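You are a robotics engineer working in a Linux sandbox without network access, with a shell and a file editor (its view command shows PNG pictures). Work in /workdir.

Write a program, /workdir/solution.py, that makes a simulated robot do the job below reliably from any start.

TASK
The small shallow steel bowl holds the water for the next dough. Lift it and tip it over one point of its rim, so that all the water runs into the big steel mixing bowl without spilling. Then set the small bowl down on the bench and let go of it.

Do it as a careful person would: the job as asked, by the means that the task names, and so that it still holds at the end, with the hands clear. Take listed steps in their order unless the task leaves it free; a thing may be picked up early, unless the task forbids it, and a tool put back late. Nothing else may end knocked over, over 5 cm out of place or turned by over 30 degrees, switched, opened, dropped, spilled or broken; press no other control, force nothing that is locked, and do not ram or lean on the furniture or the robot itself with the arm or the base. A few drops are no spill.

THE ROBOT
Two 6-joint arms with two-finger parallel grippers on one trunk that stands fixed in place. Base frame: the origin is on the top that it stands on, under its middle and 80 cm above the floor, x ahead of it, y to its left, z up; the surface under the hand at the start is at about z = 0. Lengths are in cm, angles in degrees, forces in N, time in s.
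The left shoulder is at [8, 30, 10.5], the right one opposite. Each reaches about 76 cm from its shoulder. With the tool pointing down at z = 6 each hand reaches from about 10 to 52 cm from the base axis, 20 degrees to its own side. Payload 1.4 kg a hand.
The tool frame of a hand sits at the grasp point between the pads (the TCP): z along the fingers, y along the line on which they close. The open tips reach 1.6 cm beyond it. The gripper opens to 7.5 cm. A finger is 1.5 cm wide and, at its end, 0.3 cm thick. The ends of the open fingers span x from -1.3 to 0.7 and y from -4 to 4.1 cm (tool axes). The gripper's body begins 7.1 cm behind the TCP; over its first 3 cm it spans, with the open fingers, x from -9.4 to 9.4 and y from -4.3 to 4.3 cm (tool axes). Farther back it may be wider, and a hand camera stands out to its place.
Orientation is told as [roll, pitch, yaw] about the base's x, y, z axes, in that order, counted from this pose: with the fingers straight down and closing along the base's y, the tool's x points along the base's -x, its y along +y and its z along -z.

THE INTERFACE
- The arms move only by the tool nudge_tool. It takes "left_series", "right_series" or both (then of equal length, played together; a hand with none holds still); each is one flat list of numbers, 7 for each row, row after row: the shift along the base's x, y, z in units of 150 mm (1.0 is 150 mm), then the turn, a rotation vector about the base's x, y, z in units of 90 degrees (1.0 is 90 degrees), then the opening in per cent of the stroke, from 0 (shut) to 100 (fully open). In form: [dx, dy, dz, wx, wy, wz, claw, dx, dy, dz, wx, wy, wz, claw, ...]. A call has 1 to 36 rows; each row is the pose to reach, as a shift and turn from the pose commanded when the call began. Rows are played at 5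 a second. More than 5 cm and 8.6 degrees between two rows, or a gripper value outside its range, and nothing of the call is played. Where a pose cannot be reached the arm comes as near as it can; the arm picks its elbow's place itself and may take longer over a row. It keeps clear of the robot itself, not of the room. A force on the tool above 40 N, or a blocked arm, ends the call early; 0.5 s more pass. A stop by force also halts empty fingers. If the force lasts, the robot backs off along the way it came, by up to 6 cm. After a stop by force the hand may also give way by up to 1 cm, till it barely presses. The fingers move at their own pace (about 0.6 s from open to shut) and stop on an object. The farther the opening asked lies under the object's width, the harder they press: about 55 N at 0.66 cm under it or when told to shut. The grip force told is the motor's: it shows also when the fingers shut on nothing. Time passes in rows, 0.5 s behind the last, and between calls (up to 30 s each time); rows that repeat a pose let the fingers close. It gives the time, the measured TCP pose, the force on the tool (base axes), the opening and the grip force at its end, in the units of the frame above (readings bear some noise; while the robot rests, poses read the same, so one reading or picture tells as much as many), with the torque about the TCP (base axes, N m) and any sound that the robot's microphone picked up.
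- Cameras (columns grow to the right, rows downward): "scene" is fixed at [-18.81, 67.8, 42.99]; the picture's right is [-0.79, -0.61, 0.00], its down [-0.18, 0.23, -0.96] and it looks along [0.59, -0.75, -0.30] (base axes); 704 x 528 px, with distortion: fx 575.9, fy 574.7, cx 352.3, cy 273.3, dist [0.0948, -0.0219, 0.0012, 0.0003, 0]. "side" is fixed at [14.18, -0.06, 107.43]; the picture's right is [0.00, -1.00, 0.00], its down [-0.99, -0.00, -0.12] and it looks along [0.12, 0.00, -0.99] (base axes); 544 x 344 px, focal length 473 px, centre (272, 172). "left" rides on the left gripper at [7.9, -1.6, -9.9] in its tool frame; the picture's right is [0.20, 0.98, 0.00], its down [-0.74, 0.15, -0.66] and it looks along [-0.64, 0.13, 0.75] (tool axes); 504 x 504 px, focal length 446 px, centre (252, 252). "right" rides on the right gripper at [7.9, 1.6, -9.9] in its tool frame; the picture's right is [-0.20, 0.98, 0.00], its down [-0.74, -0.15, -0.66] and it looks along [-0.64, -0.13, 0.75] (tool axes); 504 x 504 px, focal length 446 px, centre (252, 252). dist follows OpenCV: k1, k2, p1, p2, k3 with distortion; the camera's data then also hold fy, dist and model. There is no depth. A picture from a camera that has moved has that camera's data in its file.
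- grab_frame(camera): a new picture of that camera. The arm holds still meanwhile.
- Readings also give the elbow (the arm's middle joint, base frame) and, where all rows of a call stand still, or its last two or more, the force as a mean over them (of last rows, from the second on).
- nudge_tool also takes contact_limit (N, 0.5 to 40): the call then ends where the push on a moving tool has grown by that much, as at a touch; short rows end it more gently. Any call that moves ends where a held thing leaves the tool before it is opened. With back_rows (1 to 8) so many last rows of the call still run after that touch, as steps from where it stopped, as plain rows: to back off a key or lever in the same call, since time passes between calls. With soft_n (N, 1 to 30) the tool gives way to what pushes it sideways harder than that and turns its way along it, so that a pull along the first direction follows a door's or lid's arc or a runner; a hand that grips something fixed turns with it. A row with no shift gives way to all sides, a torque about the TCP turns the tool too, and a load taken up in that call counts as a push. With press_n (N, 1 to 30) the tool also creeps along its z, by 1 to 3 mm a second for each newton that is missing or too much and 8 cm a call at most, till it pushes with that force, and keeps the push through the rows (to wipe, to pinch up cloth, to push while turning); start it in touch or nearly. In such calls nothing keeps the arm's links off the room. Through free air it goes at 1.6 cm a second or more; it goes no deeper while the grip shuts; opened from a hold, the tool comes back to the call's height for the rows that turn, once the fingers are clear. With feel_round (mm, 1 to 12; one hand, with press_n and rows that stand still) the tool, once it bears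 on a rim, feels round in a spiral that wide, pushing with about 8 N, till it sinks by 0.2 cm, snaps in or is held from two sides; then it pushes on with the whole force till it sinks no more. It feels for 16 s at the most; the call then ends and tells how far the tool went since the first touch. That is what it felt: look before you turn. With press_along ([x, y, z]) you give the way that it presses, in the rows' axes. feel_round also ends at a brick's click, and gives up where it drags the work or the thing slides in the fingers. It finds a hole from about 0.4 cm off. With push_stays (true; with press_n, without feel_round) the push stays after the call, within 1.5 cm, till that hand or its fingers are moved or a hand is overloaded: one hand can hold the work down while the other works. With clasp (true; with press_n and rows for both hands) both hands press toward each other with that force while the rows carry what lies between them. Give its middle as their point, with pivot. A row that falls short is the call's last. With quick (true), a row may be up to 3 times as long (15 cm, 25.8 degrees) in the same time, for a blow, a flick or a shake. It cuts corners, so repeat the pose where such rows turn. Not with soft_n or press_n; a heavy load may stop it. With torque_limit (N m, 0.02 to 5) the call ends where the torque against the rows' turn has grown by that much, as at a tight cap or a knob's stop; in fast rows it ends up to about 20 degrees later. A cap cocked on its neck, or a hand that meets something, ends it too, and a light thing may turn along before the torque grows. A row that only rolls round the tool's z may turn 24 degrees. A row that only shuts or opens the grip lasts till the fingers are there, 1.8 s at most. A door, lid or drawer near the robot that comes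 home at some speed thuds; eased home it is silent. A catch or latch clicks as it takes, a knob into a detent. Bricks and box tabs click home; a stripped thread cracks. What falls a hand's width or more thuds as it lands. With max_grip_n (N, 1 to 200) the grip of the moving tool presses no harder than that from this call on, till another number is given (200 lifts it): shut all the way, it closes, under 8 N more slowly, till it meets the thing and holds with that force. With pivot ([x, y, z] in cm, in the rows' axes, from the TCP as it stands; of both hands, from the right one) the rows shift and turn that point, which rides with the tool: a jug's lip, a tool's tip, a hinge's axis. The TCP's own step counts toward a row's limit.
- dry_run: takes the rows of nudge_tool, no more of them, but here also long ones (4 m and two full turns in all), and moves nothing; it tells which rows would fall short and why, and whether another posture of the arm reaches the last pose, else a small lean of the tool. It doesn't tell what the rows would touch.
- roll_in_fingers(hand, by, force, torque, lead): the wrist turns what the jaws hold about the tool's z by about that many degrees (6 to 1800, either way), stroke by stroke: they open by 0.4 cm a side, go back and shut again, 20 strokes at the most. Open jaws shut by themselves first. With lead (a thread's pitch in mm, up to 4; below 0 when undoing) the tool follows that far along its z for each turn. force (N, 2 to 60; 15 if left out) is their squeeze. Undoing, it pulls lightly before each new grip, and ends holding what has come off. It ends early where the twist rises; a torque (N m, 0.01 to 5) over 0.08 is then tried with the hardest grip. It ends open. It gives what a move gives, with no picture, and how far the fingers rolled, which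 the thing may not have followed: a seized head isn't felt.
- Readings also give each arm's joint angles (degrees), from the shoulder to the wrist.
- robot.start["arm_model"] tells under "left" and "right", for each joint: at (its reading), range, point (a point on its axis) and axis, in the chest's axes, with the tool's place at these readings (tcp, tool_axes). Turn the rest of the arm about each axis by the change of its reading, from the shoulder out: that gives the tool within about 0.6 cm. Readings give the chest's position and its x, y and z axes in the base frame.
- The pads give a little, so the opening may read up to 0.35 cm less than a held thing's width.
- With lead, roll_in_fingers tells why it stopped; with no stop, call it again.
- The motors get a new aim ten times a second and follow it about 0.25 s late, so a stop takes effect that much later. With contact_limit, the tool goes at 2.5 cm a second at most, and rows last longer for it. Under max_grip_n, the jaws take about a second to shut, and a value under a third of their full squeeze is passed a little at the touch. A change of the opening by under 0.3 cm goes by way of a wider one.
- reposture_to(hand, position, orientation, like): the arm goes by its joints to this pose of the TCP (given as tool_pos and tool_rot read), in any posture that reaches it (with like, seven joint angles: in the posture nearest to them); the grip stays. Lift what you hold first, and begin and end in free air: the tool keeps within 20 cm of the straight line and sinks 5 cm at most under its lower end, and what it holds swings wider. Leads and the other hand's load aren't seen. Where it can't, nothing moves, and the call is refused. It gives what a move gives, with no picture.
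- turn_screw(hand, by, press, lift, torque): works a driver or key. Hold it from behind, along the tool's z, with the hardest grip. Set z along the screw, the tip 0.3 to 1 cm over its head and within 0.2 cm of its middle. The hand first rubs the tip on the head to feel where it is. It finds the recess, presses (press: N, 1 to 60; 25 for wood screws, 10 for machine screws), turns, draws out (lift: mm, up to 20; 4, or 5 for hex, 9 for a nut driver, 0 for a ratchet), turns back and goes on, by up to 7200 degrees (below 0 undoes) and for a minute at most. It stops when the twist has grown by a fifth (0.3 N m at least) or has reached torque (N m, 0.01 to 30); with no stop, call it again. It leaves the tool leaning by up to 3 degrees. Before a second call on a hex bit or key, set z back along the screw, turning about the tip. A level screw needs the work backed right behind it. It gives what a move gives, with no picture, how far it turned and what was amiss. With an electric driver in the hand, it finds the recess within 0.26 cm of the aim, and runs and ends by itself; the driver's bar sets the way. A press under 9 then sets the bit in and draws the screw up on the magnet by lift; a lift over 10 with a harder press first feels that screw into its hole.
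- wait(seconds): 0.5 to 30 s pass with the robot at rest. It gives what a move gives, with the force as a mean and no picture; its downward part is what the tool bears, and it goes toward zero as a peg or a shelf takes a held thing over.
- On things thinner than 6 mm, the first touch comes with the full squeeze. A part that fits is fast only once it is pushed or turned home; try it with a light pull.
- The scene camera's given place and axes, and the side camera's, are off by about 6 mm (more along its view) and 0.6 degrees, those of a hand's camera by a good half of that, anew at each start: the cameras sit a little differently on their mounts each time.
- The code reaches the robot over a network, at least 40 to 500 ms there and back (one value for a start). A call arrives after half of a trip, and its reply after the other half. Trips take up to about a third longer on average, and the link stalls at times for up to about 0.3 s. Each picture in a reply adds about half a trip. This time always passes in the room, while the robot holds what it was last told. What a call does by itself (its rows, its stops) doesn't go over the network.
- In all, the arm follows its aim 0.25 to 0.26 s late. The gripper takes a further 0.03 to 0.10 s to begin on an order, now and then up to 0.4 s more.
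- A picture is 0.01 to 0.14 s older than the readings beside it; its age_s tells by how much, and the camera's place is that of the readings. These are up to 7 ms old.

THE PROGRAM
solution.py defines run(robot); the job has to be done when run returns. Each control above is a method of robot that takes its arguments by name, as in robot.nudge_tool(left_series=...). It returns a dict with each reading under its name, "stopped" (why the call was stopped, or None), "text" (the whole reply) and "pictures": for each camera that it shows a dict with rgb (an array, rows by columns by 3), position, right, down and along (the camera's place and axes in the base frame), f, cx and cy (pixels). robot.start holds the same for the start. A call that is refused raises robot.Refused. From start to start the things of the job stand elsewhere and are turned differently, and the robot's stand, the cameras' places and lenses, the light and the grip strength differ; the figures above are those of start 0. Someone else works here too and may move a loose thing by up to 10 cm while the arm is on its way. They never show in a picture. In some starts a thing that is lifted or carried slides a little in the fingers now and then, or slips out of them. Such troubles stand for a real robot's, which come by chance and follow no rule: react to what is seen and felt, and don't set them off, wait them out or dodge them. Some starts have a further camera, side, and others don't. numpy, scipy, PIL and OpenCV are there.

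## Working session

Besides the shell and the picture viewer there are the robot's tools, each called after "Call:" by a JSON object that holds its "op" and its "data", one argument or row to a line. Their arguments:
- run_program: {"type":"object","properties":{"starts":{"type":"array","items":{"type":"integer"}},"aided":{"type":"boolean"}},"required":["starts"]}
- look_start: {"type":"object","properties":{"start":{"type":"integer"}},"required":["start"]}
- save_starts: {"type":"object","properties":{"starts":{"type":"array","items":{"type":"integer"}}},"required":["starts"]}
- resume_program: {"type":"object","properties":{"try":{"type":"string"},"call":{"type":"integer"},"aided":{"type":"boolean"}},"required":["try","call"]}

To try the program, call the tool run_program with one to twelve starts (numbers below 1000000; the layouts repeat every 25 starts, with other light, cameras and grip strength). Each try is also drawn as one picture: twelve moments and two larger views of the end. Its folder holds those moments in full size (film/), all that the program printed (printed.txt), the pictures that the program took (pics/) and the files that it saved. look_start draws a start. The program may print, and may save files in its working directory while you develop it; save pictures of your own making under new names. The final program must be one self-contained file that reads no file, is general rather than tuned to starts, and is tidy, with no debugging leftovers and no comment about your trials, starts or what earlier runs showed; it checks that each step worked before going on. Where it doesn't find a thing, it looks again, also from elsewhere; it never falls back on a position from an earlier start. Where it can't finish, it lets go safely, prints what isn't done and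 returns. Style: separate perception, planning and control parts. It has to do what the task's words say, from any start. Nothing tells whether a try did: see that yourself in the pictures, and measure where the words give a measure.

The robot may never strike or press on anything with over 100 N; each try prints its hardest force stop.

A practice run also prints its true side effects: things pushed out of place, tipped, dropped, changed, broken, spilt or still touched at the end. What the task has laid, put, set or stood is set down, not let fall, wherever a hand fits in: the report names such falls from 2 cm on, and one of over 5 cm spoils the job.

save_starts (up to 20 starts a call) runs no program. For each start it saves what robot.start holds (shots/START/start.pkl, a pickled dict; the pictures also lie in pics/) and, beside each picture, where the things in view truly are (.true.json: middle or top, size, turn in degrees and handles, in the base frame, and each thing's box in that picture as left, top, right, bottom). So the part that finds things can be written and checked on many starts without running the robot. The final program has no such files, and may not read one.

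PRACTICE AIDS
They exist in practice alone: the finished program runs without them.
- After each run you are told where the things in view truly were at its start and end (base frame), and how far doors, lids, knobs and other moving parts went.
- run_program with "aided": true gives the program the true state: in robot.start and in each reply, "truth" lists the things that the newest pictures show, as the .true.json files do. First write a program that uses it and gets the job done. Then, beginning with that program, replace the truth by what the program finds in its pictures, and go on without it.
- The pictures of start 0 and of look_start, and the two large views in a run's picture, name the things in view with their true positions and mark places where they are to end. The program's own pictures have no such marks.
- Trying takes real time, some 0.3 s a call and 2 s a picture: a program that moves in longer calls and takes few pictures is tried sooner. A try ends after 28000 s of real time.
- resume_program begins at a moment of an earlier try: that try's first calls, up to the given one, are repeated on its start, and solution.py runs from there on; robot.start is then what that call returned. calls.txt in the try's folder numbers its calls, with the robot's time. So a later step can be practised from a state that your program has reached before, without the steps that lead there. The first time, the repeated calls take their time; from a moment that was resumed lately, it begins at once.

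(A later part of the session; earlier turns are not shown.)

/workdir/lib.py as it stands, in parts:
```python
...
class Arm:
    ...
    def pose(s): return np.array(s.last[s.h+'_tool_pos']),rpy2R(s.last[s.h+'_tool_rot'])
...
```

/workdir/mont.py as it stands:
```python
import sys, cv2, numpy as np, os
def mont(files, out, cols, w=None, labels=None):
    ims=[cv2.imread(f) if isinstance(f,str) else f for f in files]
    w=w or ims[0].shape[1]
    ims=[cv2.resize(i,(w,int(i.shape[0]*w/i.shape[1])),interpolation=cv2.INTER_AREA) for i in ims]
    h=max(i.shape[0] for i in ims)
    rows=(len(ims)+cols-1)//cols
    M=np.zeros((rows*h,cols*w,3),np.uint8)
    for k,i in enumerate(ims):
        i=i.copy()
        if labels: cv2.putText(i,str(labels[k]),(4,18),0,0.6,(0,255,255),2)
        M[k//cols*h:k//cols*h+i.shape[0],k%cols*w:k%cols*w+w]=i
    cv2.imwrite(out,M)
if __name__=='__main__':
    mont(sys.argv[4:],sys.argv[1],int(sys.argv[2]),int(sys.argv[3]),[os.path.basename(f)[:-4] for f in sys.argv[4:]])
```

Call:
{"op": "run_program", "data": {
  "starts": [5],
  "aided": true
}}

```text
start 5: the program ran to its end; ended at 88 s after 55 calls; force stops 0; side effects: none; picture: runs/004_start5/film.png
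truly, at the start (base frame, cm): small steel bowl middle [35.0, 29.0, 2.1], turned 19.0 degrees; steel mixing bowl middle [29.4, -5.1, 6.3], turned 22.0 degrees; open bag of flour middle [53.0, -38.0, 9.4], turned -98.0 degrees; sunflower oil bottle middle [59.0, 40.0, 13.7], turned -80.0 degrees; sponge middle [21.0, -32.0, 1.6]
truly, at the end (base frame, cm): small steel bowl middle [35.2, 29.2, 2.1], turned 22.0 degrees; steel mixing bowl middle [29.4, -5.1, 6.3], turned 22.0 degrees; open bag of flour middle [53.0, -38.0, 9.4], turned -98.0 degrees; sponge middle [21.0, -32.0, 1.6]; sunflower oil bottle middle [59.0, 40.0, 13.7], turned -80.0 degrees; bread bags box middle [41.0, 67.0, 12.0], turned -94.0 degrees
-36.1] None []
8]
right_elbow: [18.76, -27.16, 34.59]
left joints allow a turn about the tool's z of: [80.0, -160.0]
chest position: [0.01, 0.02, 10.5]
chest axes: [[1.0, 0.0, 0.0], [0.0, 1.0, 0.0], [0.0, 0.0, 1.0]]
    left [([34.0, -4.2, 17.9], 61, -69.0)]
    scene [([34.0, -4.2, 17.9], 61, -69.0)]
t 53.8 cmd [31.6 -4.  24.5] err [-0.03  0.1  -0.4 ] [0.7 0.7 0.3] F [1.4, -2.3, 1.1] gap 0.42 57.1 q [64.4, -13.4, 0.0, 126.4, -8.0, 107.2, -56.4] None []
8]
right_elbow: [18.76, -27.16, 34.59]
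left joints allow a turn about the tool's z of: [60.0, -170.0]
chest position: [0.01, 0.02, 10.5]
chest axes: [[1.0, 0.0, 0.0], [0.0, 1.0, 0.0], [0.0, 0.0, 1.0]]
    left [([32.5, -5.3, 18.5], 80, -91.0)]
    scene [([32.5, -5.3, 18.5], 80, -91.0)]
t 57.9 cmd [28.4 -3.2 24.5] err [ 0.02 -0.08 -0.42] [0.6 0.8 0.4] F [-0.3, -1.4, 0.6] gap 0.42 57.2 q [64.2, -19.5, 0.0, 148.1, -39.9, 94.8, -73.3] None []
8]
right_elbow: [18.76, -27.16, 34.59]
left joints allow a turn about the tool's z of: [40.0, -190.0]
chest position: [0.01, 0.02, 10.5]
chest axes: [[1.0, 0.0, 0.0], [0.0, 1.0, 0.0], [0.0, 0.0, 1.0]]
    left [([30.3, -5.7, 19.1], 100, -115.0)]
    scene [([30.3, -5.7, 19.1], 100, -115.0)]
    left [([30.3, -5.7, 19.1], 100, -115.0)]
    side [([30.3, -5.7, 19.1], 100, -115.0)]
t 68.5 cmd [35.4  3.8 18.8] err [-0.1   0.16 -0.16] [ 1.   0.1 -0.2] F [-3.1, 1.2, -2.8] gap 0.41 56.6 q [36.1, 2.2, 0.0, 94.4, 46.2, 81.7, 17.9] None []
    left [([33.2, -0.5, 16.4], 3, -15.0)]
t 74.5 cmd [34.1 34.3 18.9] err [-0.05  0.09 -0.02] [0.3 0.3 0. ] F [-0.7, -0.1, -3.6] gap 0.41 57.0 q [-20.9, -17.5, 0.0, 110.3, 53.9, 69.5, 1.0] None []
    left [([35.1, 29.3, 16.8], 2, 22.0)]
    side [([35.1, 29.3, 16.8], 2, 22.0)]
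t 78.4 cmd [34.1 34.3  4.9] err [-0.1   0.03  0.11] [ 0.2  0.6 -0. ] F [0.9, 0.8, 1.8] gap 0.41 57.3 q [-20.8, -14.3, 0.0, 139.9, 21.4, 69.4, 1.0] None []
t 80.0 cmd [34.1 34.3  3.9] err [ 0.04 -0.06  0.18] [-0.  -0.1 -0.2] F [-1.2, 1.0, 2.2] gap 0.43 56.4 q [-20.8, -13.4, 0.0, 141.9, 17.9, 69.0, 1.1] None []
    left [([35.3, 29.2, 2.1], 2, 22.0)]
t 82.6 cmd [34.1 34.3  3.9] err [ 0.05 -0.06  0.21] [-0.1 -0.2 -0.2] F [-0.3, 0.7, -0.5] gap 3.03 0.1 q [-20.8, -13.4, 0.0, 141.9, 17.9, 68.9, 1.1] None []
    left [([35.2, 29.2, 2.1], 0, 22.0)]
t 86.8 cmd [34.1 34.3 12.9] err [ 0.07 -0.01 -0.03] [-0.1 -0.2 -0.1] F [0.8, -0.4, -1.5] gap 3.03 0.0 q [-21.0, -18.6, 0.0, 125.0, 40.0, 68.9, 1.1] None []
    left [([35.2, 29.2, 2.1], 0, 22.0)]
    side [([35.2, 29.2, 2.1], 0, 22.0)]
```

```bash
cd /workdir; head -40 runs/004_start5/printed.txt | cut -c1-200; python3 mont.py v/a.png 6 330 $(ls runs/004_start5/pics/*left.png | tail -n +2)
```

```text
[(np.float64(26.1660032317478), 80), (np.float64(28.48085785560488), 110), (np.float64(30.91625361429891), 90), (np.float64(32.805700975203024), 100)]
t 4.3 cmd [34.1 34.3 10.9] err [-0.21  0.03 -0.1 ] [ 0.3  0.5 -0.1] F [2.2, 0.4, 1.1] gap 7.51 0.1 q [-20.9, -18.2, 0.0, 129.2, 36.1, 69.4, 0.9] None []
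    left [([35.0, 29.0, 2.1], 0, 19.0)]
t 6.3 cmd [34.1 34.3  7.4] err [-0.12  0.02 -0.03] [ 0.2  0.1 -0.2] F [-1.0, -0.7, 1.7] gap 2.96 0.0 q [-21.0, -16.6, 0.0, 136.1, 27.1, 69.1, 0.9] None []
    left [([35.0, 29.0, 2.1], 0, 19.0)]
t 9.5 cmd [34.1 34.3  3.9] err [-0.09 -0.02  0.03] [ 0.1  0.1 -0.2] F [-0.6, 0.7, 1.6] gap 2.96 0.0 q [-20.9, -13.3, 0.0, 142.2, 17.9, 69.1, 0.9] None []
    left [([35.0, 29.0, 2.1], 0, 19.0)]
t 11.4 cmd [34.1 34.3  3.9] err [ 0.02 -0.08  0.02] [ 0.   0.3 -0.3] F [-1.3, -0.2, -0.6] gap 1.47 0.0 q [-20.7, -12.9, 0.0, 141.9, 17.9, 69.1, 1.0] None []
    left [([35.0, 29.0, 2.1], 0, 19.0)]
t 13.8 cmd [34.1 34.3  3.9] err [ 0.13 -0.17  0.14] [-0.3 -0.2 -0.1] F [0.7, 0.9, 2.7] gap 0.45 57.2 q [-20.6, -13.1, 0.0, 141.9, 17.5, 68.9, 1.4] None []
    left [([35.4, 29.1, 2.1], 1, 22.0)]
    scene [([35.4, 29.1, 2.1], 1, 22.0)]
t 17.1 cmd [34.1 34.3  5.9] err [-0.12  0.05 -0.2 ] [0.2 0.8 0.3] F [-0.4, 0.7, -2.5] gap 0.45 57.3 q [-20.8, -14.9, 0.0, 138.7, 23.3, 69.6, 1.2] None []
    left [([35.1, 29.3, 3.6], 3, 22.0)]
t 22.5 cmd [34.1 34.3 18.9] err [-0.08  0.12 -0.1 ] [0.3 0.6 0.1] F [-2.4, 0.6, -3.9] gap 0.45 56.4 q [-20.8, -17.3, 0.0, 110.1, 54.2, 69.7, 1.1] None []
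    left [([35.0, 29.4, 16.7], 3, 22.0)]
    scene [([35.0, 29.4, 16.7], 3, 22.0)]
t 31.3 cmd [35.4  4.6 18.8] err [-0.22  0.37 -0.18] [0.9 0.3 0. ] F [-1.6, 2.8, -3.4] gap 0.45 57.1 q [35.0, 0.6, 0.0, 96.1, 46.1, 81.6, 18.0] None []
t 32.9 cmd [35.4  3.8 18.8] err [-0.2   0.34 -0.19] [0.9 0.3 0. ] F [-0.2, 1.1, -1.8] gap 0.45 56.8 q [35.9, 1.8, 0.0, 94.8, 46.3, 81.6, 18.1] None []
    left [([33.3, -0.1, 16.4], 4, -14.0)]
    scene [([33.3, -0.1, 16.4], 4, -14.0)]
    side [([33.3, -0.2, 16.4], 4, -14.0)]
t 37.5 cmd [36.7  2.4 20.5] err [-0.18  0.16 -0.13] [0.6 0.3 0.2] F [0.6, -0.6, -1.0] gap 0.45 57.1 q [41.4, 6.2, 0.0, 85.6, 49.7, 90.0, 5.2] None []
]
right_elbow: [18.76, -27.16, 34.59]
left joints allow a turn about the tool's z of: [120.0, -110.0]
chest position: [0.01, 0.02, 10.5]
chest axes: [[1.0, 0.0, 0.0], [0.0, 1.0, 0.0], [0.0, 0.0, 1.0]]
    left [([34.3, -0.9, 17.0], 17, -25.0)]
    scene [([34.3, -0.9, 17.0], 17, -25.0)]
t 41.6 cmd [37.   0.5 22. ] err [-0.21  0.24 -0.36] [1.  1.  0.2] F [0.9, -1.5, -0.8] gap 0.44 57.2 q [47.4, 7.1, 0.0, 83.7, 47.5, 97.9, -7.6] None []
]
right_elbow: [18.76, -27.16, 34.59]
left joints allow a turn about the tool's z of: [110.0, -130.0]
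chest position: [0.01, 0.02, 10.5]
chest axes: [[1.0, 0.0, 0.0], [0.0, 1.0, 0.0], [0.0, 0.0, 1.0]]
    left [([34.7, -1.8, 17.3], 31, -38.0)]
    scene [([34.7, -1.8, 17.3], 31, -38.0)]
t 45.6 cmd [36.3 -1.5 23.2] err [-0.21  0.18 -0.37] [0.7 1.1 0.1] F [-0.6, 1.7, -1.7] gap 0.44 57.1 q [53.6, 3.3, 0.0, 90.8, 37.0, 104.5, -21.0] None []
8]
```

View /workdir/v/a.png

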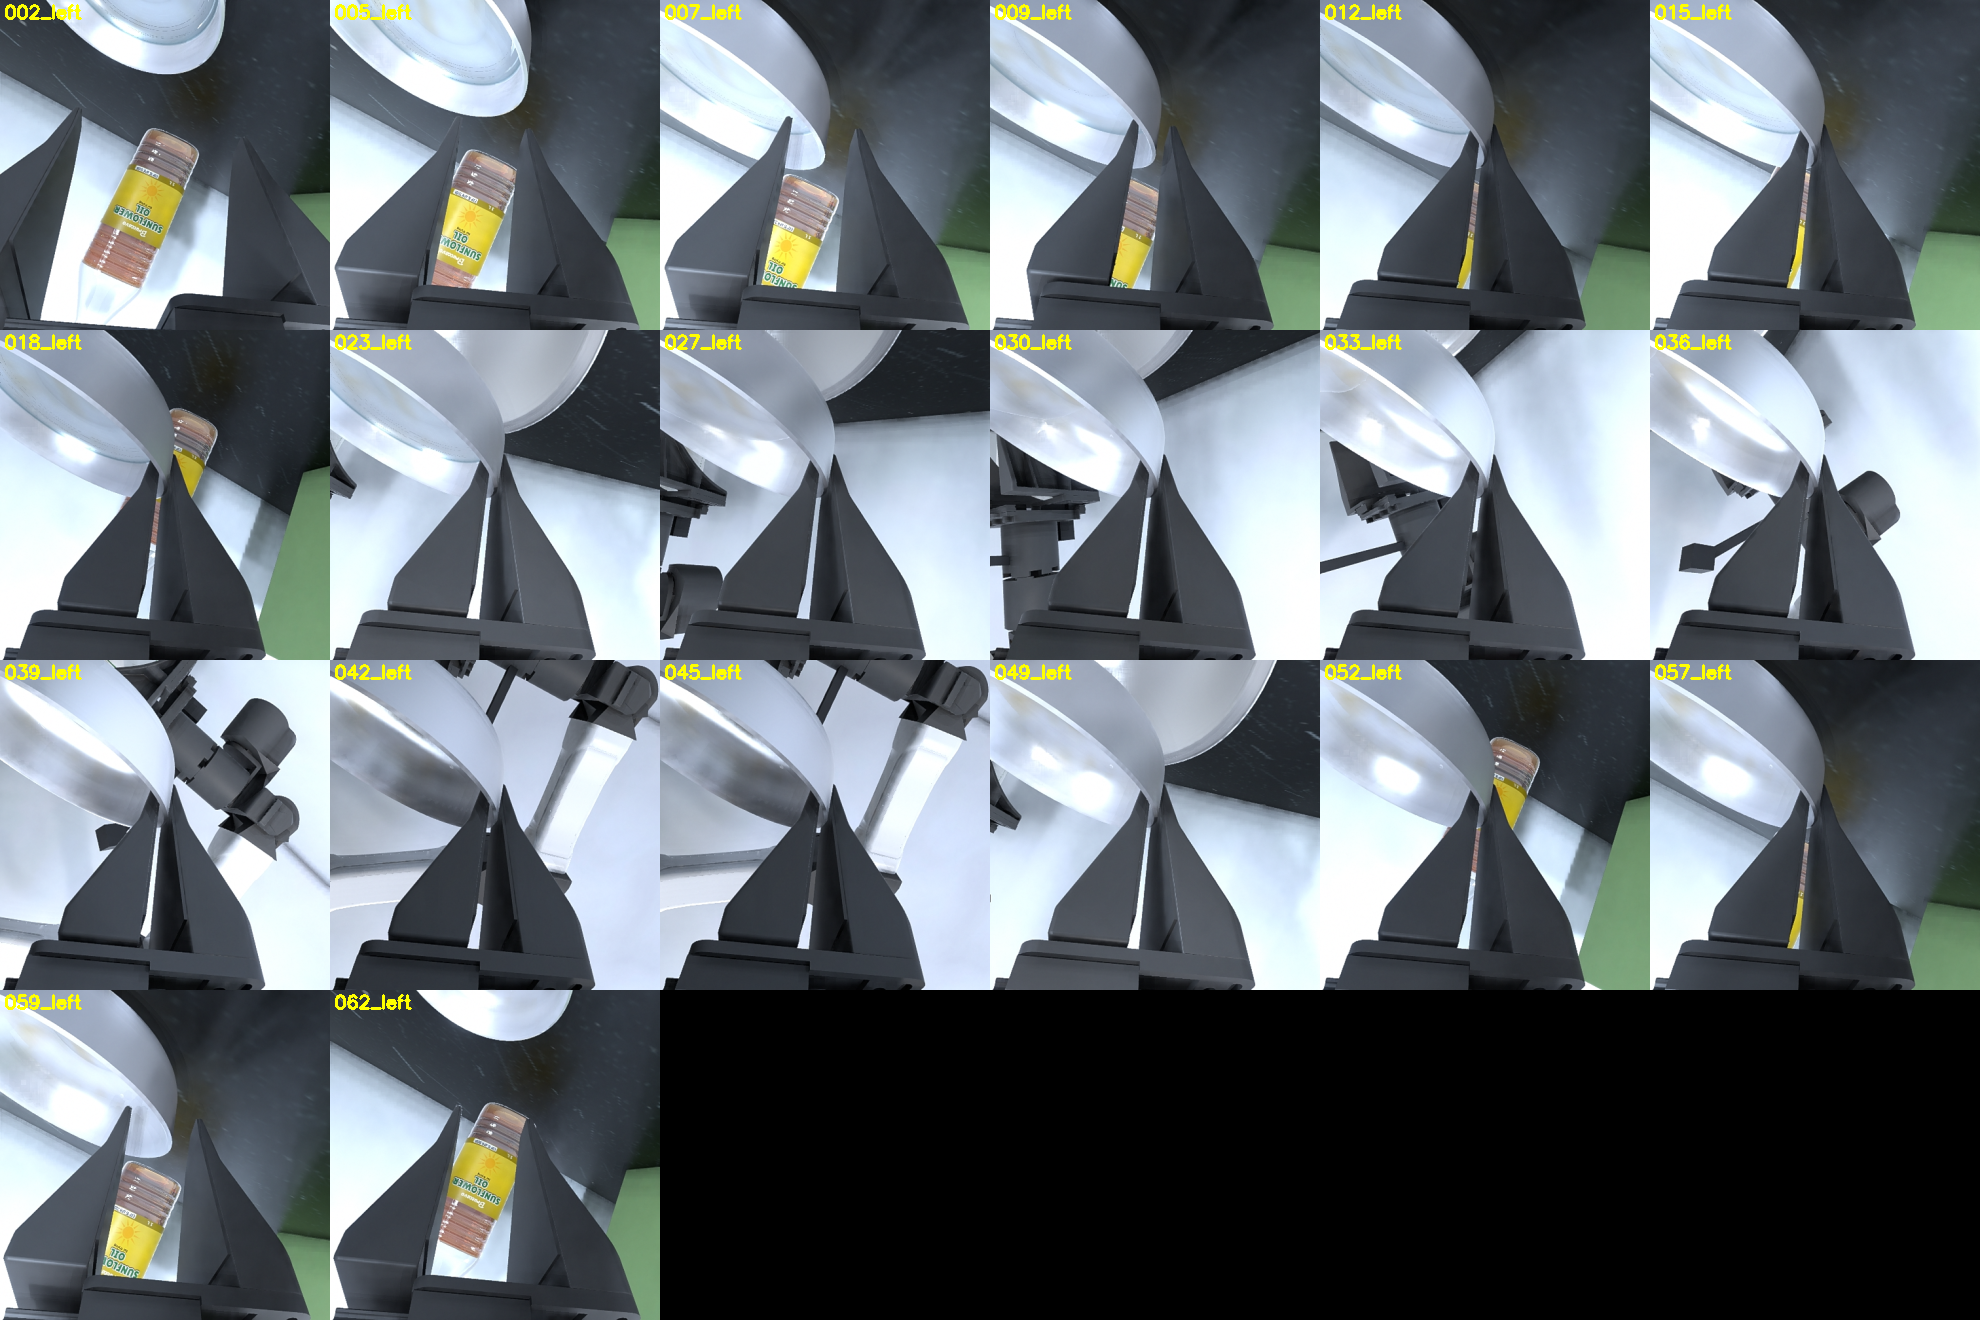

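View /workdir/runs/004_start5/film.png

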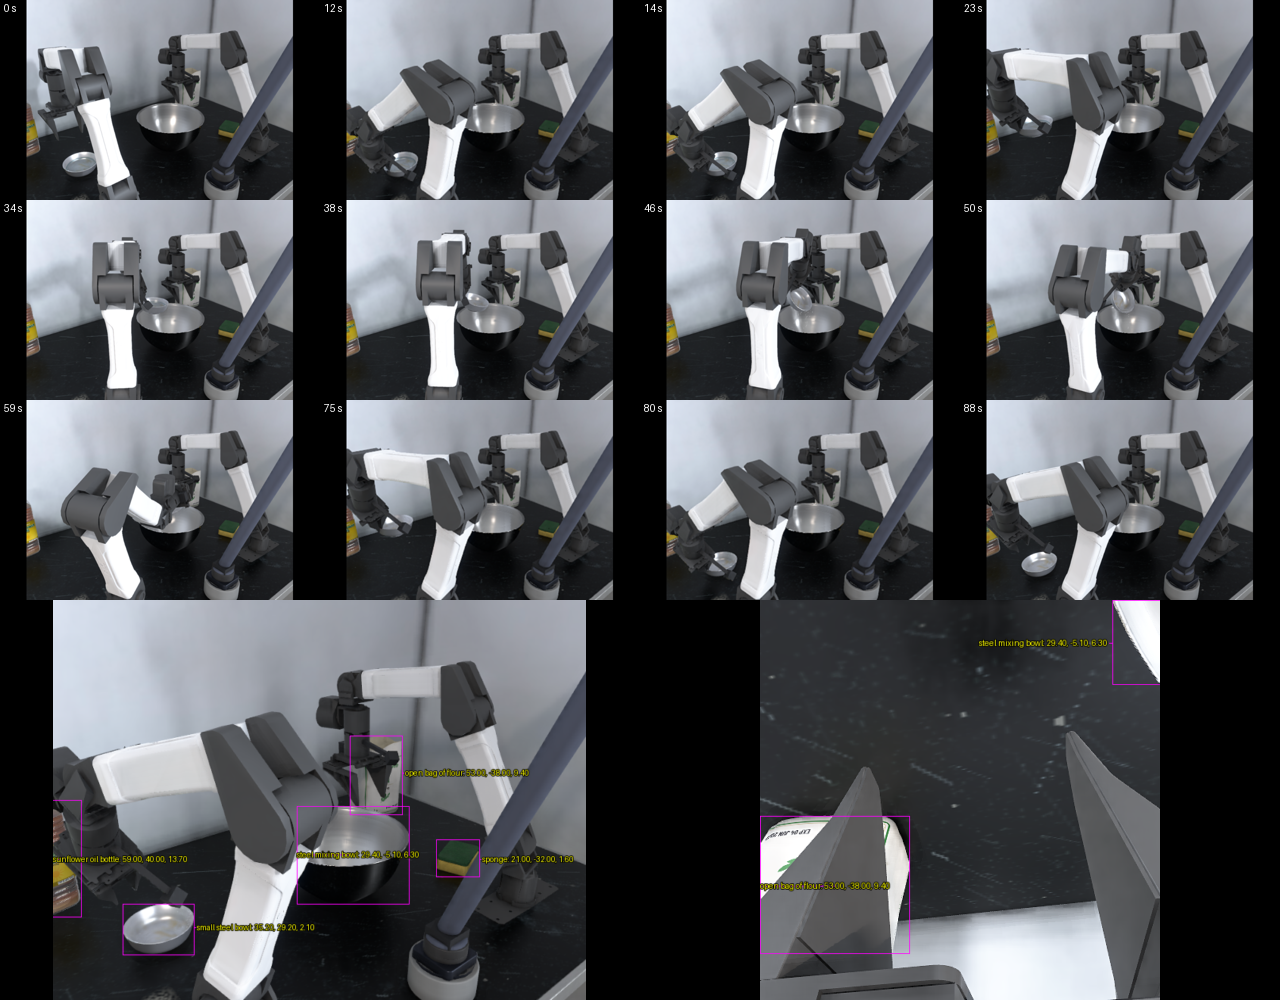

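```bash
cd /workdir; python3 -c "
from mont import *
import glob
F=sorted(glob.glob('runs/004_start5/pics/*side.png'))
ims=[cv2.resize(cv2.imread(f)[0:290,170:430],None,fx=2,fy=2) for f in F]
F2=sorted(glob.glob('runs/004_start5/pics/*scene.png'))[4:9]
ims+=[cv2.resize(cv2.imread(f)[130:420,240:500],None,fx=2,fy=2) for f in F2]
mont(ims,'v/a.png',5,390,[os.path.basename(f) for f in F+F2])"
```

```text
(no output)
```

View /workdir/v/a.png

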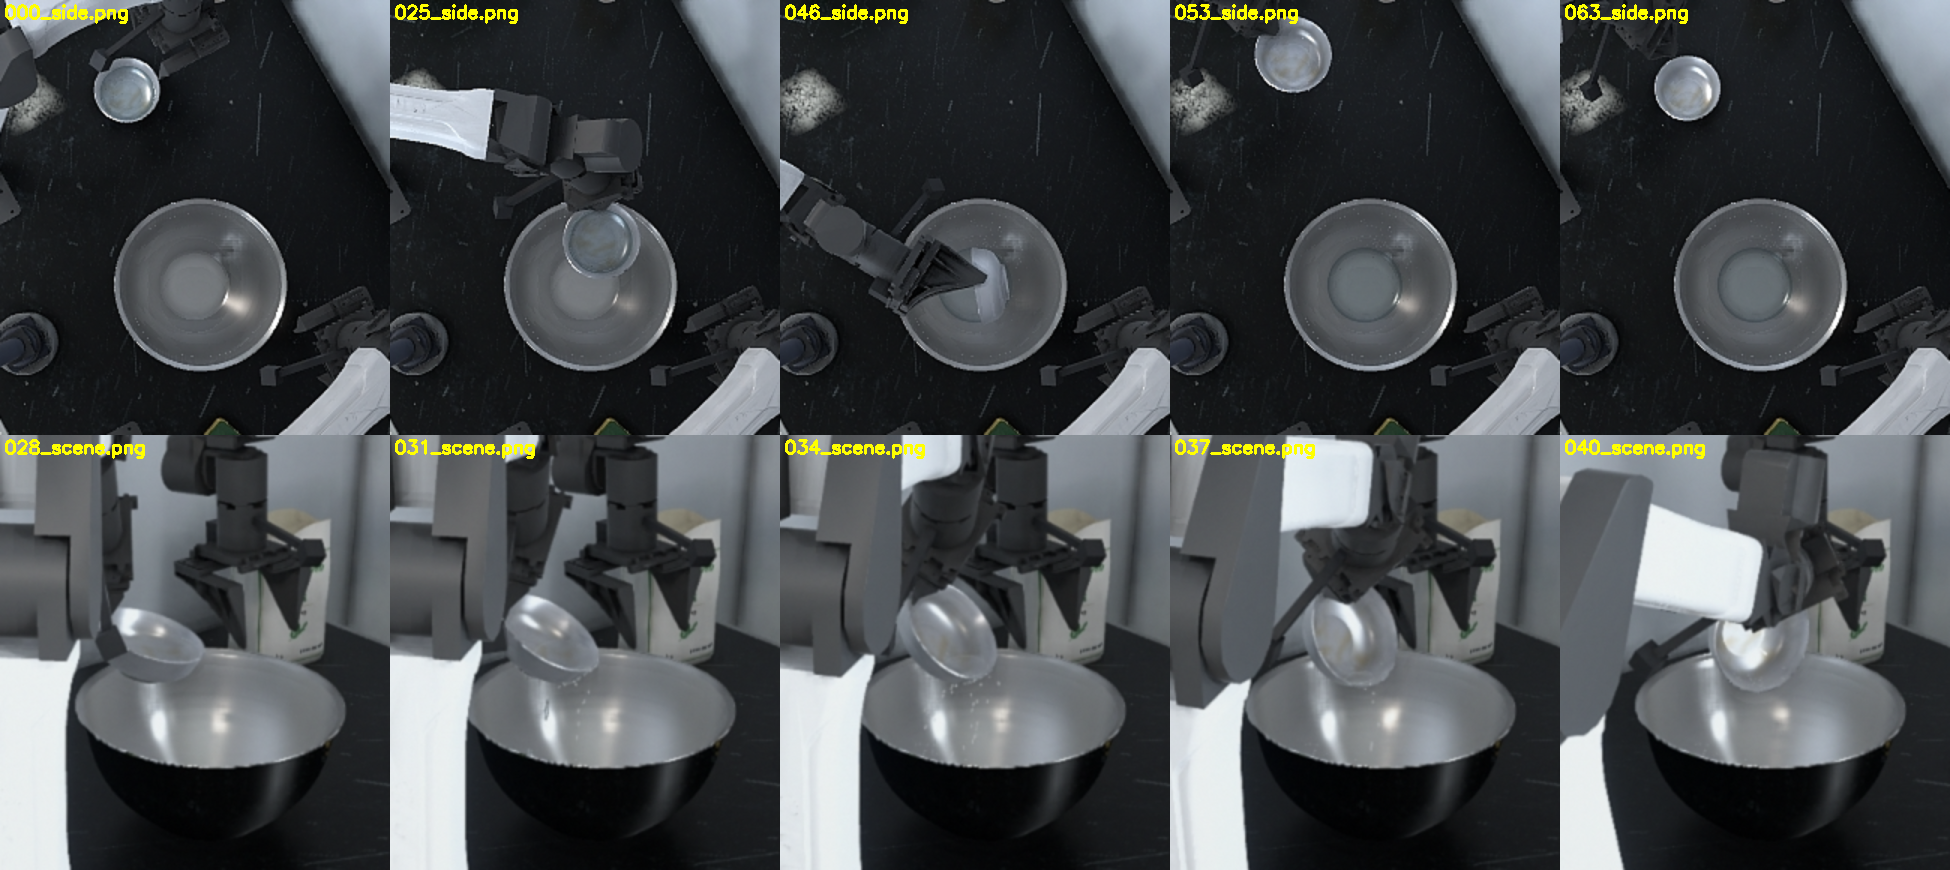

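```bash
mkdir -p /workdir/src; cd /workdir/src; cat > a_head.py <<'E'
"""Pour the water from the small steel bowl into the mixing bowl, then set the small bowl down.

The left hand pinches the small bowl's wall, carries it level over the mixing bowl, tips it about
one point of its rim and puts it back. Lengths are in cm and angles in degrees, in the base frame.
"""
from dataclasses import dataclass, replace

import cv2
import numpy as np
from scipy.ndimage import map_coordinates, maximum_filter
from scipy.spatial.transform import Rotation

# ------------------------------------------------------------------------------------------------
# Geometry
# ------------------------------------------------------------------------------------------------

UP = np.array([0.0, 0.0, 1.0])
FINGERS_DOWN = np.diag([-1.0, 1.0, -1.0])


@dataclass(frozen=True)
class Shape:
    """A round bowl: the outer radius of its rim, and the rim's height over its foot."""
    radius: float
    height: float


SMALL = Shape(5.5, 4.1)
BIG = Shape(13.0, 12.5)
WALL_FLARE = 18.0  # how far the small bowl's wall leans outward


def unit(v):
    return v / np.linalg.norm(v, axis=-1, keepdims=True)


def turn(rotvec):
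    return Rotation.from_rotvec(rotvec, degrees=True).as_matrix()


def rotvec_of(matrix):
    return Rotation.from_matrix(matrix).as_rotvec(degrees=True)


def turn_onto(a, b):
    """The shortest turn that takes the unit vector a to b."""
    axis = np.cross(a, b)
    sine = np.linalg.norm(axis)
    return turn(axis / max(sine, 1e-9) * np.degrees(np.arctan2(sine, a @ b)))


def angle_between(a, b):
    return np.degrees(np.arccos(np.clip(a @ b, -1, 1)))


def bearing(v):
    return np.degrees(np.arctan2(v[1], v[0]))


def flat_distance(a, b):
    return np.linalg.norm((a - b)[..., :2], axis=-1)


@dataclass(frozen=True)
class Pose:
    p: np.ndarray
    R: np.ndarray

    def __matmul__(self, other):
        return Pose(self.p + self.R @ other.p, self.R @ other.R)

    def inverse(self):
        return Pose(-self.R.T @ self.p, self.R.T)

    def shifted(self, by):
        return Pose(self.p + by, self.R)

    def toward(self, other, share):
        return Pose(self.p + share * (other.p - self.p),
                    turn(share * rotvec_of(other.R @ self.R.T)) @ self.R)

    def gap_to(self, other):
        """The distance and the angle to another pose."""
        return np.linalg.norm(other.p - self.p), np.linalg.norm(rotvec_of(other.R @ self.R.T))


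E
cat > b_perc.py <<'E'
# ------------------------------------------------------------------------------------------------
# Perception: bowls are found by fitting their rim, a circle of known size, to the picture's edges
# ------------------------------------------------------------------------------------------------

RIM_ANGLES = np.linspace(0, 2 * np.pi, 120, endpoint=False)


@dataclass(frozen=True)
class Rim:
    """A rim's centre and axis, and the share of its length that lay on edges in the picture."""
    centre: np.ndarray
    axis: np.ndarray
    support: float = 0.0


class View:
    """One picture, its camera and its brightness gradient."""

    def __init__(self, picture):
        self.camera = picture
        self.position = np.asarray(picture["position"], float)
        self.axes = np.array([picture["right"], picture["down"], picture["along"]], float)
        self.rgb = np.asarray(picture["rgb"], np.float32)
        grey = cv2.GaussianBlur(self.rgb.mean(axis=2), (0, 0), 0.9)
        self.gx = cv2.Sobel(grey, cv2.CV_32F, 1, 0, scale=1 / 8)
        self.gy = cv2.Sobel(grey, cv2.CV_32F, 0, 1, scale=1 / 8)
        self.faint = max(1.5, 3 * float(np.median(np.hypot(self.gx, self.gy))))

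    def project(self, points):
        cam = self.camera
        local = (points - self.position) @ self.axes.T
        depth = np.maximum(local[..., 2], 0.1)
        x, y = np.clip(local[..., 0] / depth, -2, 2), np.clip(local[..., 1] / depth, -2, 2)
        if cam.get("dist") is not None:
            k1, k2, p1, p2, k3 = cam["dist"][:5]
            r2 = np.minimum(x * x + y * y, 1.0)
            gain = 1 + r2 * (k1 + r2 * (k2 + r2 * k3))
            x, y = (x * gain + 2 * p1 * x * y + p2 * (r2 + 2 * x * x),
                    y * gain + p1 * (r2 + 2 * y * y) + 2 * p2 * x * y)
        return np.stack([cam["f"] * x + cam["cx"], cam.get("fy", cam["f"]) * y + cam["cy"]], -1)

    def sample(self, image, pixels):
        return map_coordinates(image, [pixels[..., 1] - 0.5, pixels[..., 0] - 0.5], order=1)

    def edge_strength(self, pixels, normals):
        """How steeply the picture darkens along the normals, where its edge runs across them."""
        gx, gy = self.sample(self.gx, pixels), self.sample(self.gy, pixels)
        across = -(gx * normals[..., 0] + gy * normals[..., 1])
        return across * (across / (np.hypot(gx, gy) + 1e-6)) ** 8 / self.faint


def rim_points(centre, axis, radius, angles=RIM_ANGLES):
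    ring = np.stack([np.cos(angles), np.sin(angles), 0 * angles], -1)
    return centre + radius * ring @ turn_onto(UP, axis).T


def outward_normals(outline):
    tangent = np.roll(outline, -1, axis=-2) - np.roll(outline, 1, axis=-2)
    normals = np.stack([tangent[..., 1], -tangent[..., 0]], -1)
    normals /= np.linalg.norm(normals, axis=-1, keepdims=True) + 1e-9
    spokes = outline - outline.mean(axis=-2, keepdims=True)
    return normals * np.sign((normals * spokes).sum(axis=(-1, -2), keepdims=True))


def fit_rim(view, shape, guess, place_sd, tilt_sd, reaches=(8, 5, 3, 2)):
    """Pull a guessed rim onto the edges within so many pixels of it.

    The guess is trusted to place_sd (cm along x, y, z) and tilt_sd (degrees).
    """
    frame = turn_onto(UP, guess.axis)
    ring = rim_points(np.zeros(3), guess.axis, shape.radius)
    scale = np.r_[np.broadcast_to(place_sd, 3), tilt_sd, tilt_sd]

    def lean(state):
        return turn(frame[:, :2] @ (state * scale)[3:])

    def outline(state):
        return view.project(guess.centre + (state * scale)[:3] + ring @ lean(state).T)

    state = np.zeros(5)
    for reach in reaches:
        pixels = outline(state)
        normals = outward_normals(pixels)
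        steps = np.linspace(-reach, reach, min(8 * reach, 48) + 1)
        probes = pixels[:, None] + steps[:, None] * normals[:, None]
        strength = view.edge_strength(probes, normals[:, None])
        best = np.argmax(strength * np.exp(-0.5 * (steps / reach) ** 2), axis=1)
        index = np.arange(len(best))
        edges = probes[index, best]
        seen = (strength[index, best] > 1) & (best > 0) & (best < len(steps) - 1)
        slopes = np.stack([((outline(state + 0.01 * d) - pixels) * normals).sum(1) / 0.01
                           for d in np.eye(5)], 1)
        for width in np.maximum(0.6, reach * np.array([0.5, 0.3, 0.2, 0.15])):
            miss = ((edges - outline(state)) * normals).sum(1)
            weight = seen / (1 + (miss / width) ** 2) ** 2 / (2 * width) ** 2
            state = state + np.linalg.solve(slopes.T @ (slopes * weight[:, None]) + np.eye(5),
                                            slopes.T @ (weight * miss) - state)
    miss = ((edges - outline(state)) * normals).sum(1)
    support = np.mean(seen & (np.abs(miss) < 1.0))
    return Rim(guess.centre + (state * scale)[:3], lean(state) @ guess.axis, support)


def rim_candidates(view, shape, places, step, count):
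    """The places of a grid (rows by columns by 3) whose level rim lies best on edges."""
    centres = places.reshape(-1, 3)
    ring = rim_points(np.zeros(3), UP, shape.radius, RIM_ANGLES[::3])
    outlines = view.project(centres[:, None] + ring)
    normals = outward_normals(outlines)
    sectors = 12
    sector = np.round(np.arctan2(normals[..., 1], normals[..., 0]) * sectors / (2 * np.pi))
    distance = np.linalg.norm(centres.mean(axis=0) - view.position)
    slack = max(1.0, 0.5 * step * view.camera["f"] / distance)
    steepness = np.hypot(view.gx, view.gy) + 1e-6
    score = np.zeros(sector.shape)
    for k in range(sectors):
        angle = 2 * np.pi * k / sectors
        facing = np.maximum(-(view.gx * np.cos(angle) + view.gy * np.sin(angle)) / steepness, 0)
        edges = (facing ** 8 * np.minimum(steepness / (4 * view.faint), 1)).astype(np.float32)
        edges = cv2.dilate(edges, np.ones((2 * int(slack) + 1,) * 2, np.uint8))
        chosen = sector % sectors == k
        score[chosen] = view.sample(cv2.GaussianBlur(edges, (0, 0), slack / 2), outlines[chosen])
    score = score.mean(axis=1).reshape(places.shape[:2])
    peaks = np.flatnonzero((score == maximum_filter(score, 3)) & (score > 0.1))
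    return centres[peaks[np.argsort(-score.ravel()[peaks])[:count]]]


def bench_grid(shape, low, high, step):
    x, y = np.meshgrid(np.arange(low[0], high[0], step), np.arange(low[1], high[1], step))
    return np.stack([x, y, np.full_like(x, shape.height)], -1)


def find_standing(view, shape, low, high, step, tilt_sd, allowed=lambda centre: True):
    """The best-supported rim of a bowl that stands on the bench within a box, or None."""
    best = None
    for centre in rim_candidates(view, shape, bench_grid(shape, low, high, step), step, 10):
        reach = int(max(5, 1.5 * step * view.camera["f"] / np.linalg.norm(centre - view.position)))
        reaches = (reach, max(4, 2 * reach // 3), max(3, reach // 3), 3, 2)
        rim = fit_rim(view, shape, Rim(centre, UP), (3.0, 3.0, 1.0), tilt_sd, reaches)
        plausible = (abs(rim.centre[2] - shape.height) < 4.0
                     and angle_between(rim.axis, UP) < 4 * tilt_sd and allowed(rim.centre))
        if plausible and (best is None or rim.support > best.support):
            best = rim
    return best


E
cd ..; cat > tp.py <<'E'
import sys,pickle,json,glob,os,time
exec(open('src/a_head.py').read()+open('src/b_perc.py').read())
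for s in sorted(int(x) for x in os.listdir('shots')):
    if not os.path.exists(f'shots/{s}/start.pkl'): continue
    d=pickle.load(open(f'shots/{s}/start.pkl','rb')); th={}
    for f in glob.glob(f'shots/{s}/pics/*.true.json'):
        for t in json.load(open(f))['things']: th[t['name']]=t
    out=f'{s:3d}'; t0=time.time()
    big=np.r_[th['steel mixing bowl']['centre'][:2],12.5]; sm=np.r_[th['small steel bowl']['centre'][:2],4.1]
    for cam in('side','scene'):
        v=View(d['pictures'][cam])
        for sh,tr,al in((BIG,big,lambda c:True),(SMALL,sm,lambda c:flat_distance(c,big)>15)):
            r=find_standing(v,sh,(8,-40),(60,60),0.8,0.7,al)
            out+=' | '+('None' if r is None else '%5.1f %5.1f %5.1f s%.2f%s'%(*(r.centre-tr),r.support,'*' if flat_distance(r.centre,tr)>3.5 else ' '))
    print(out,'%.1fs'%(time.time()-t0))
E
python3 tp.py
```

```text
  0 |  -0.2   0.2   0.2 s1.00  |  -0.0   0.0   0.7 s1.00  |   2.1  -2.7   0.2 s0.43  |   1.0  -0.8   0.9 s0.70  2.4s
  1 |   0.1  -0.3  -0.8 s1.00  |   0.2  -1.1   0.3 s0.72  |  -0.6   0.6  -0.2 s0.98  |  -0.7   0.5  -0.4 s1.00  1.8s
  2 |  -0.2   0.1   0.5 s1.00  |  -0.0  -0.1   0.6 s0.90  |  -0.6   0.9  -0.1 s1.00  |  -0.2   1.1   0.7 s0.91  1.8s
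  3 |  -0.1  -0.7   0.6 s1.00  |  -0.1  -1.0   1.1 s1.00  |  -0.5  -1.0   0.1 s0.74  |  -0.9  -0.2   0.6 s1.00  1.6s
  4 |  -1.0   0.6   0.7 s1.00  |  -1.1  -0.1   1.6 s1.00  |  -1.7   4.3   0.0 s0.41* |  -0.4   0.3  -0.5 s1.00  1.7s
  5 |  -0.5  -0.1   0.5 s1.00  |  -0.4  -0.3   0.8 s0.93  |   0.2   0.5   1.3 s0.97  |  -0.1   0.5   1.4 s0.81  1.7s
  6 |   0.7  -0.8   0.5 s1.00  |   0.5  -1.0   0.8 s1.00  |  -0.5   1.2   0.4 s0.86  |  -0.7   1.1   0.5 s0.69  1.6s
  7 |  -0.8   0.6   1.2 s1.00  |  -1.0   0.4   1.6 s0.97  |   0.9  -0.7   0.2 s0.62  |   0.9  -0.0   0.3 s0.64  1.7s
  8 |  -0.1  -0.0   0.5 s1.00  |  -0.3  -0.4   1.1 s1.00  |   1.0  -0.4   0.4 s0.59  |  -0.0   0.4   0.8 s0.74  1.6s
  9 |   0.0   0.1   0.3 s1.00  |   0.2  -0.1   0.5 s0.73  |   1.2  -2.5  -0.3 s0.72  |   1.0  -0.1   0.6 s1.00  1.8s
 10 |  -0.1   0.1  -0.3 s1.00  |  -0.3  -0.4   0.5 s0.83  |  -0.6  -0.2   0.2 s0.63  |  -0.2  -0.8  -0.3 s1.00  1.7s
 11 |  -0.5   0.5  -0.2 s1.00  |  -0.5  -0.1   1.0 s1.00  |   2.7  -2.5  -0.1 s0.59* |  -0.5  -0.0   1.0 s0.86  1.7s
 12 |   0.5   0.4   0.8 s1.00  | -13.8   9.2  -0.1 s0.52* |   0.8   0.1  -0.5 s0.80  |   0.0   0.4  -0.4 s1.00  1.5s
 13 |  -0.5  -0.4  -0.0 s1.00  |  -0.7  -0.7   0.2 s0.65  |   0.1  -0.2  -0.2 s0.53  |  -0.8   1.5   0.9 s1.00  1.6s
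 14 |  -0.3  -0.2   0.3 s1.00  |  -0.4  -0.7   1.1 s1.00  |   0.5   0.8  -0.7 s0.56  |   0.3   0.2  -0.7 s1.00  1.6s
 15 |  -0.3   0.6  -0.4 s1.00  |  -0.6   0.2   0.5 s1.00  |  -1.1   0.9   0.0 s0.47  |  -1.2   0.4  -0.1 s1.00  1.5s
 17 |   0.6  -0.2   1.0 s1.00  |   0.6  -0.5   1.3 s1.00  |  -1.2   0.2  -0.0 s0.66  |  -0.2  -1.1  -0.5 s1.00  1.5s
 18 |  -0.5  -0.3  -0.3 s1.00  |  -0.7  -0.6   0.2 s1.00  |  -0.3   0.2  -0.9 s0.68  |  -0.4   0.2  -0.5 s0.78  1.5s
 19 |   0.8   0.5  -0.2 s1.00  |   0.8   0.2   0.5 s0.98  |  -1.9   1.0  -0.2 s0.71  |  -1.2   0.1  -0.3 s0.93  1.6s
 20 |   0.0   0.4  -0.3 s1.00  |  -0.1   0.2   0.3 s1.00  |  -0.7   0.6  -0.2 s0.72  |  -0.6   0.2  -0.2 s0.64  1.6s
 21 |  -0.4  -0.3  -0.3 s1.00  |  -0.6  -0.7   0.2 s0.99  |   1.1  -1.7   0.3 s0.84  |  -0.0  -0.0   0.9 s0.64  1.8s
 22 |   0.1   0.4   0.6 s1.00  |   0.1  -0.2   1.5 s0.93  |  -1.0   1.6  -0.4 s0.53  |  -0.2  -0.0  -0.8 s1.00  1.9s
 23 |  -0.1  -0.2  -0.1 s1.00  |  -0.3  -0.4   0.3 s1.00  |  -0.8   0.4  -0.1 s0.88  |  -1.0   0.3  -0.4 s1.00  1.6s
 24 |   0.1  -0.3   0.3 s1.00  |   0.2  -0.6   0.9 s1.00  |  -0.2   1.7  -0.1 s0.93  |  -0.2   1.6  -0.0 s0.80  1.7s
 25 |  -0.1   0.5  -0.3 s1.00  |  -0.0   0.2   0.3 s1.00  |  -0.6   3.1   0.4 s0.68  |  -0.2   1.1  -0.1 s0.62  1.7s
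 26 |   0.6  -0.3   0.8 s1.00  |   0.3  -0.4   0.6 s0.69  |  -0.4   0.9  -0.2 s0.98  |  -0.7   0.9  -0.3 s1.00  1.6s
 27 |  -0.4   0.2  -0.0 s0.80  |  -0.6  -0.5   1.0 s0.87  |  -0.7   0.6  -0.1 s0.68  |  -0.5   1.1   0.2 s0.70  1.7s
 28 |  -0.3  -0.3   0.5 s1.00  |  -0.6  -0.9   1.3 s1.00  |  -0.7   3.3  -0.3 s0.61  |   0.4   1.3  -0.6 s1.00  1.6s
 29 |   0.0   0.1  -0.2 s1.00  |   0.0  -0.2   0.4 s1.00  |   0.3   0.0  -0.7 s0.91  |   0.1  -0.1  -0.6 s1.00  1.9s
 30 |   0.1  -0.2   0.3 s1.00  |  -0.3  -0.5   0.7 s1.00  |  -0.8   1.9   0.6 s0.57  |  -0.5   0.6   0.1 s1.00  1.7s
 31 |   0.5   0.4   0.3 s1.00  |   0.4   0.2   0.7 s1.00  |  -0.6  -0.3  -0.2 s0.78  |  -0.8   0.2   0.0 s1.00  1.9s
 32 |   0.2   0.3   0.3 s1.00  |   0.1  -0.0   0.9 s0.97  |  -0.7   1.8  -0.1 s0.51  |  -0.4   0.5  -0.4 s0.77  1.7s
 33 |  -0.2   0.2   0.5 s1.00  |  -0.2  -0.2   1.4 s1.00  |  -0.7   0.8  -0.1 s0.53  |  -0.5   0.6   0.1 s1.00  1.9s
 34 |   0.1  -0.9   0.2 s1.00  |   0.2  -1.5   0.6 s0.82  |  -0.6   0.4   0.4 s0.50  |  -0.2  -0.2   0.2 s1.00  1.6s
 35 |   0.2  -0.3   0.8 s0.84  |   0.0  -0.3   1.3 s1.00  |  -1.0  -0.1   0.3 s0.81  |  -0.6  -0.2   0.2 s1.00  1.6s
 36 |   0.5   0.4   1.1 s1.00  |   1.0   0.1   1.5 s0.90  |   0.4  -0.3  -0.6 s0.70  |  -0.2  -0.2  -0.1 s0.77  1.5s
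 37 |  -0.7   0.2   0.4 s1.00  |  -0.9  -0.1   0.8 s0.84  |  -0.8  -0.4  -0.1 s0.95  |  -0.8  -0.5   0.0 s1.00  1.6s
 38 |  -0.1  -0.6   0.3 s1.00  |  -0.3  -1.3   1.1 s0.94  |   0.2   1.4   0.3 s0.68  |  -0.2   1.6   0.4 s1.00  1.7s
```

```bash
cd /workdir; cat > th.py <<'E'
import sys,pickle,json,glob,os,time
from mont import mont
exec(open('src/a_head.py').read()+open('src/b_perc.py').read())
L=[l for l in pickle.load(open('runs/004_start5/log.pkl','rb')) if 'left' in l['pictures']]
ims=[]
def draw(v,r):
    im=v.rgb[...,::-1].astype(np.uint8).copy()
    for p in v.project(rim_points(r.centre,r.axis,5.5)): cv2.circle(im,tuple(p.astype(int)),1,(0,0,255),-1)
    ims.append(im[:320,:330])
held=None
for i,l in enumerate(L):
    v=View(l['pictures']['left']); T=Pose(*l['pose']); t0=time.time()
    if i<5 or i>19:
        r=find_standing(v,SMALL,(22,16),(48,42),0.5,3)
        if r is None: print(i,None); continue
        print(i,r.centre.round(2),np.degrees(r.axis[:2]).round(1),round(r.support,2),round(v.faint,1),'%.1fs'%(time.time()-t0))
        if i==4: held=(T.R.T@(r.centre-T.p),T.R.T@r.axis)
    else:
        r=fit_rim(v,SMALL,Rim(T.p+T.R@held[0],T.R@held[1]),0.5,5,(20,12,6,3,2))
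        print(i,'held',(T.R.T@(r.centre-T.p)).round(2),np.degrees(T.R.T@r.axis).round(1),round(r.support,2))
    draw(v,r)
mont(ims,'v/a.png',6,330)
E
python3 th.py
```

```text
0 [35.05 29.04  4.39] [-0.9  0.2] 0.49 1.7 0.4s
1 [35.13 29.05  4.27] [-1.   0.5] 0.6 1.8 0.3s
2 [34.97 29.03  4.35] [-1.1  0.4] 0.57 1.7 0.4s
3 [34.96 28.91  4.34] [-1.   0.4] 0.56 1.5 0.4s
4 [35.69 28.96  4.25] [-0.4 -0.5] 0.48 1.5 0.4s
5 held [ 0.36 -5.14  1.59] [-30.7 -18.6 -44.7] 0.47
6 held [ 0.59 -5.12  1.39] [-31.6 -18.6 -44. ] 0.28
7 held [ 0.44 -5.13  1.56] [-30.7 -18.8 -44.6] 0.47
8 held [ 0.51 -5.11  1.5 ] [-30.8 -18.9 -44.5] 0.41
9 held [ 0.45 -5.12  1.57] [-30.5 -19.  -44.6] 0.44
10 held [ 0.47 -5.09  1.53] [-30.5 -19.2 -44.6] 0.42
11 held [ 0.49 -5.13  1.49] [-30.5 -19.1 -44.6] 0.42
12 held [ 0.37 -5.11  1.52] [-31.  -19.1 -44.2] 0.42
13 held [ 0.44 -5.07  1.4 ] [-31.2 -19.1 -44.1] 0.22
14 held [ 0.46 -5.09  1.38] [-31.2 -19.2 -44.1] 0.22
15 held [ 0.41 -5.13  1.5 ] [-30.6 -18.7 -44.7] 0.46
16 held [ 0.55 -5.11  1.45] [-31.3 -18.7 -44.2] 0.29
17 held [ 0.4  -5.11  1.58] [-30.6 -18.6 -44.8] 0.48
18 held [ 0.62 -4.93  1.31] [-30.6 -17.3 -45.2] 0.59
19 held [ 0.2  -5.09  1.45] [-31.8 -17.6 -44.3] 0.11
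```

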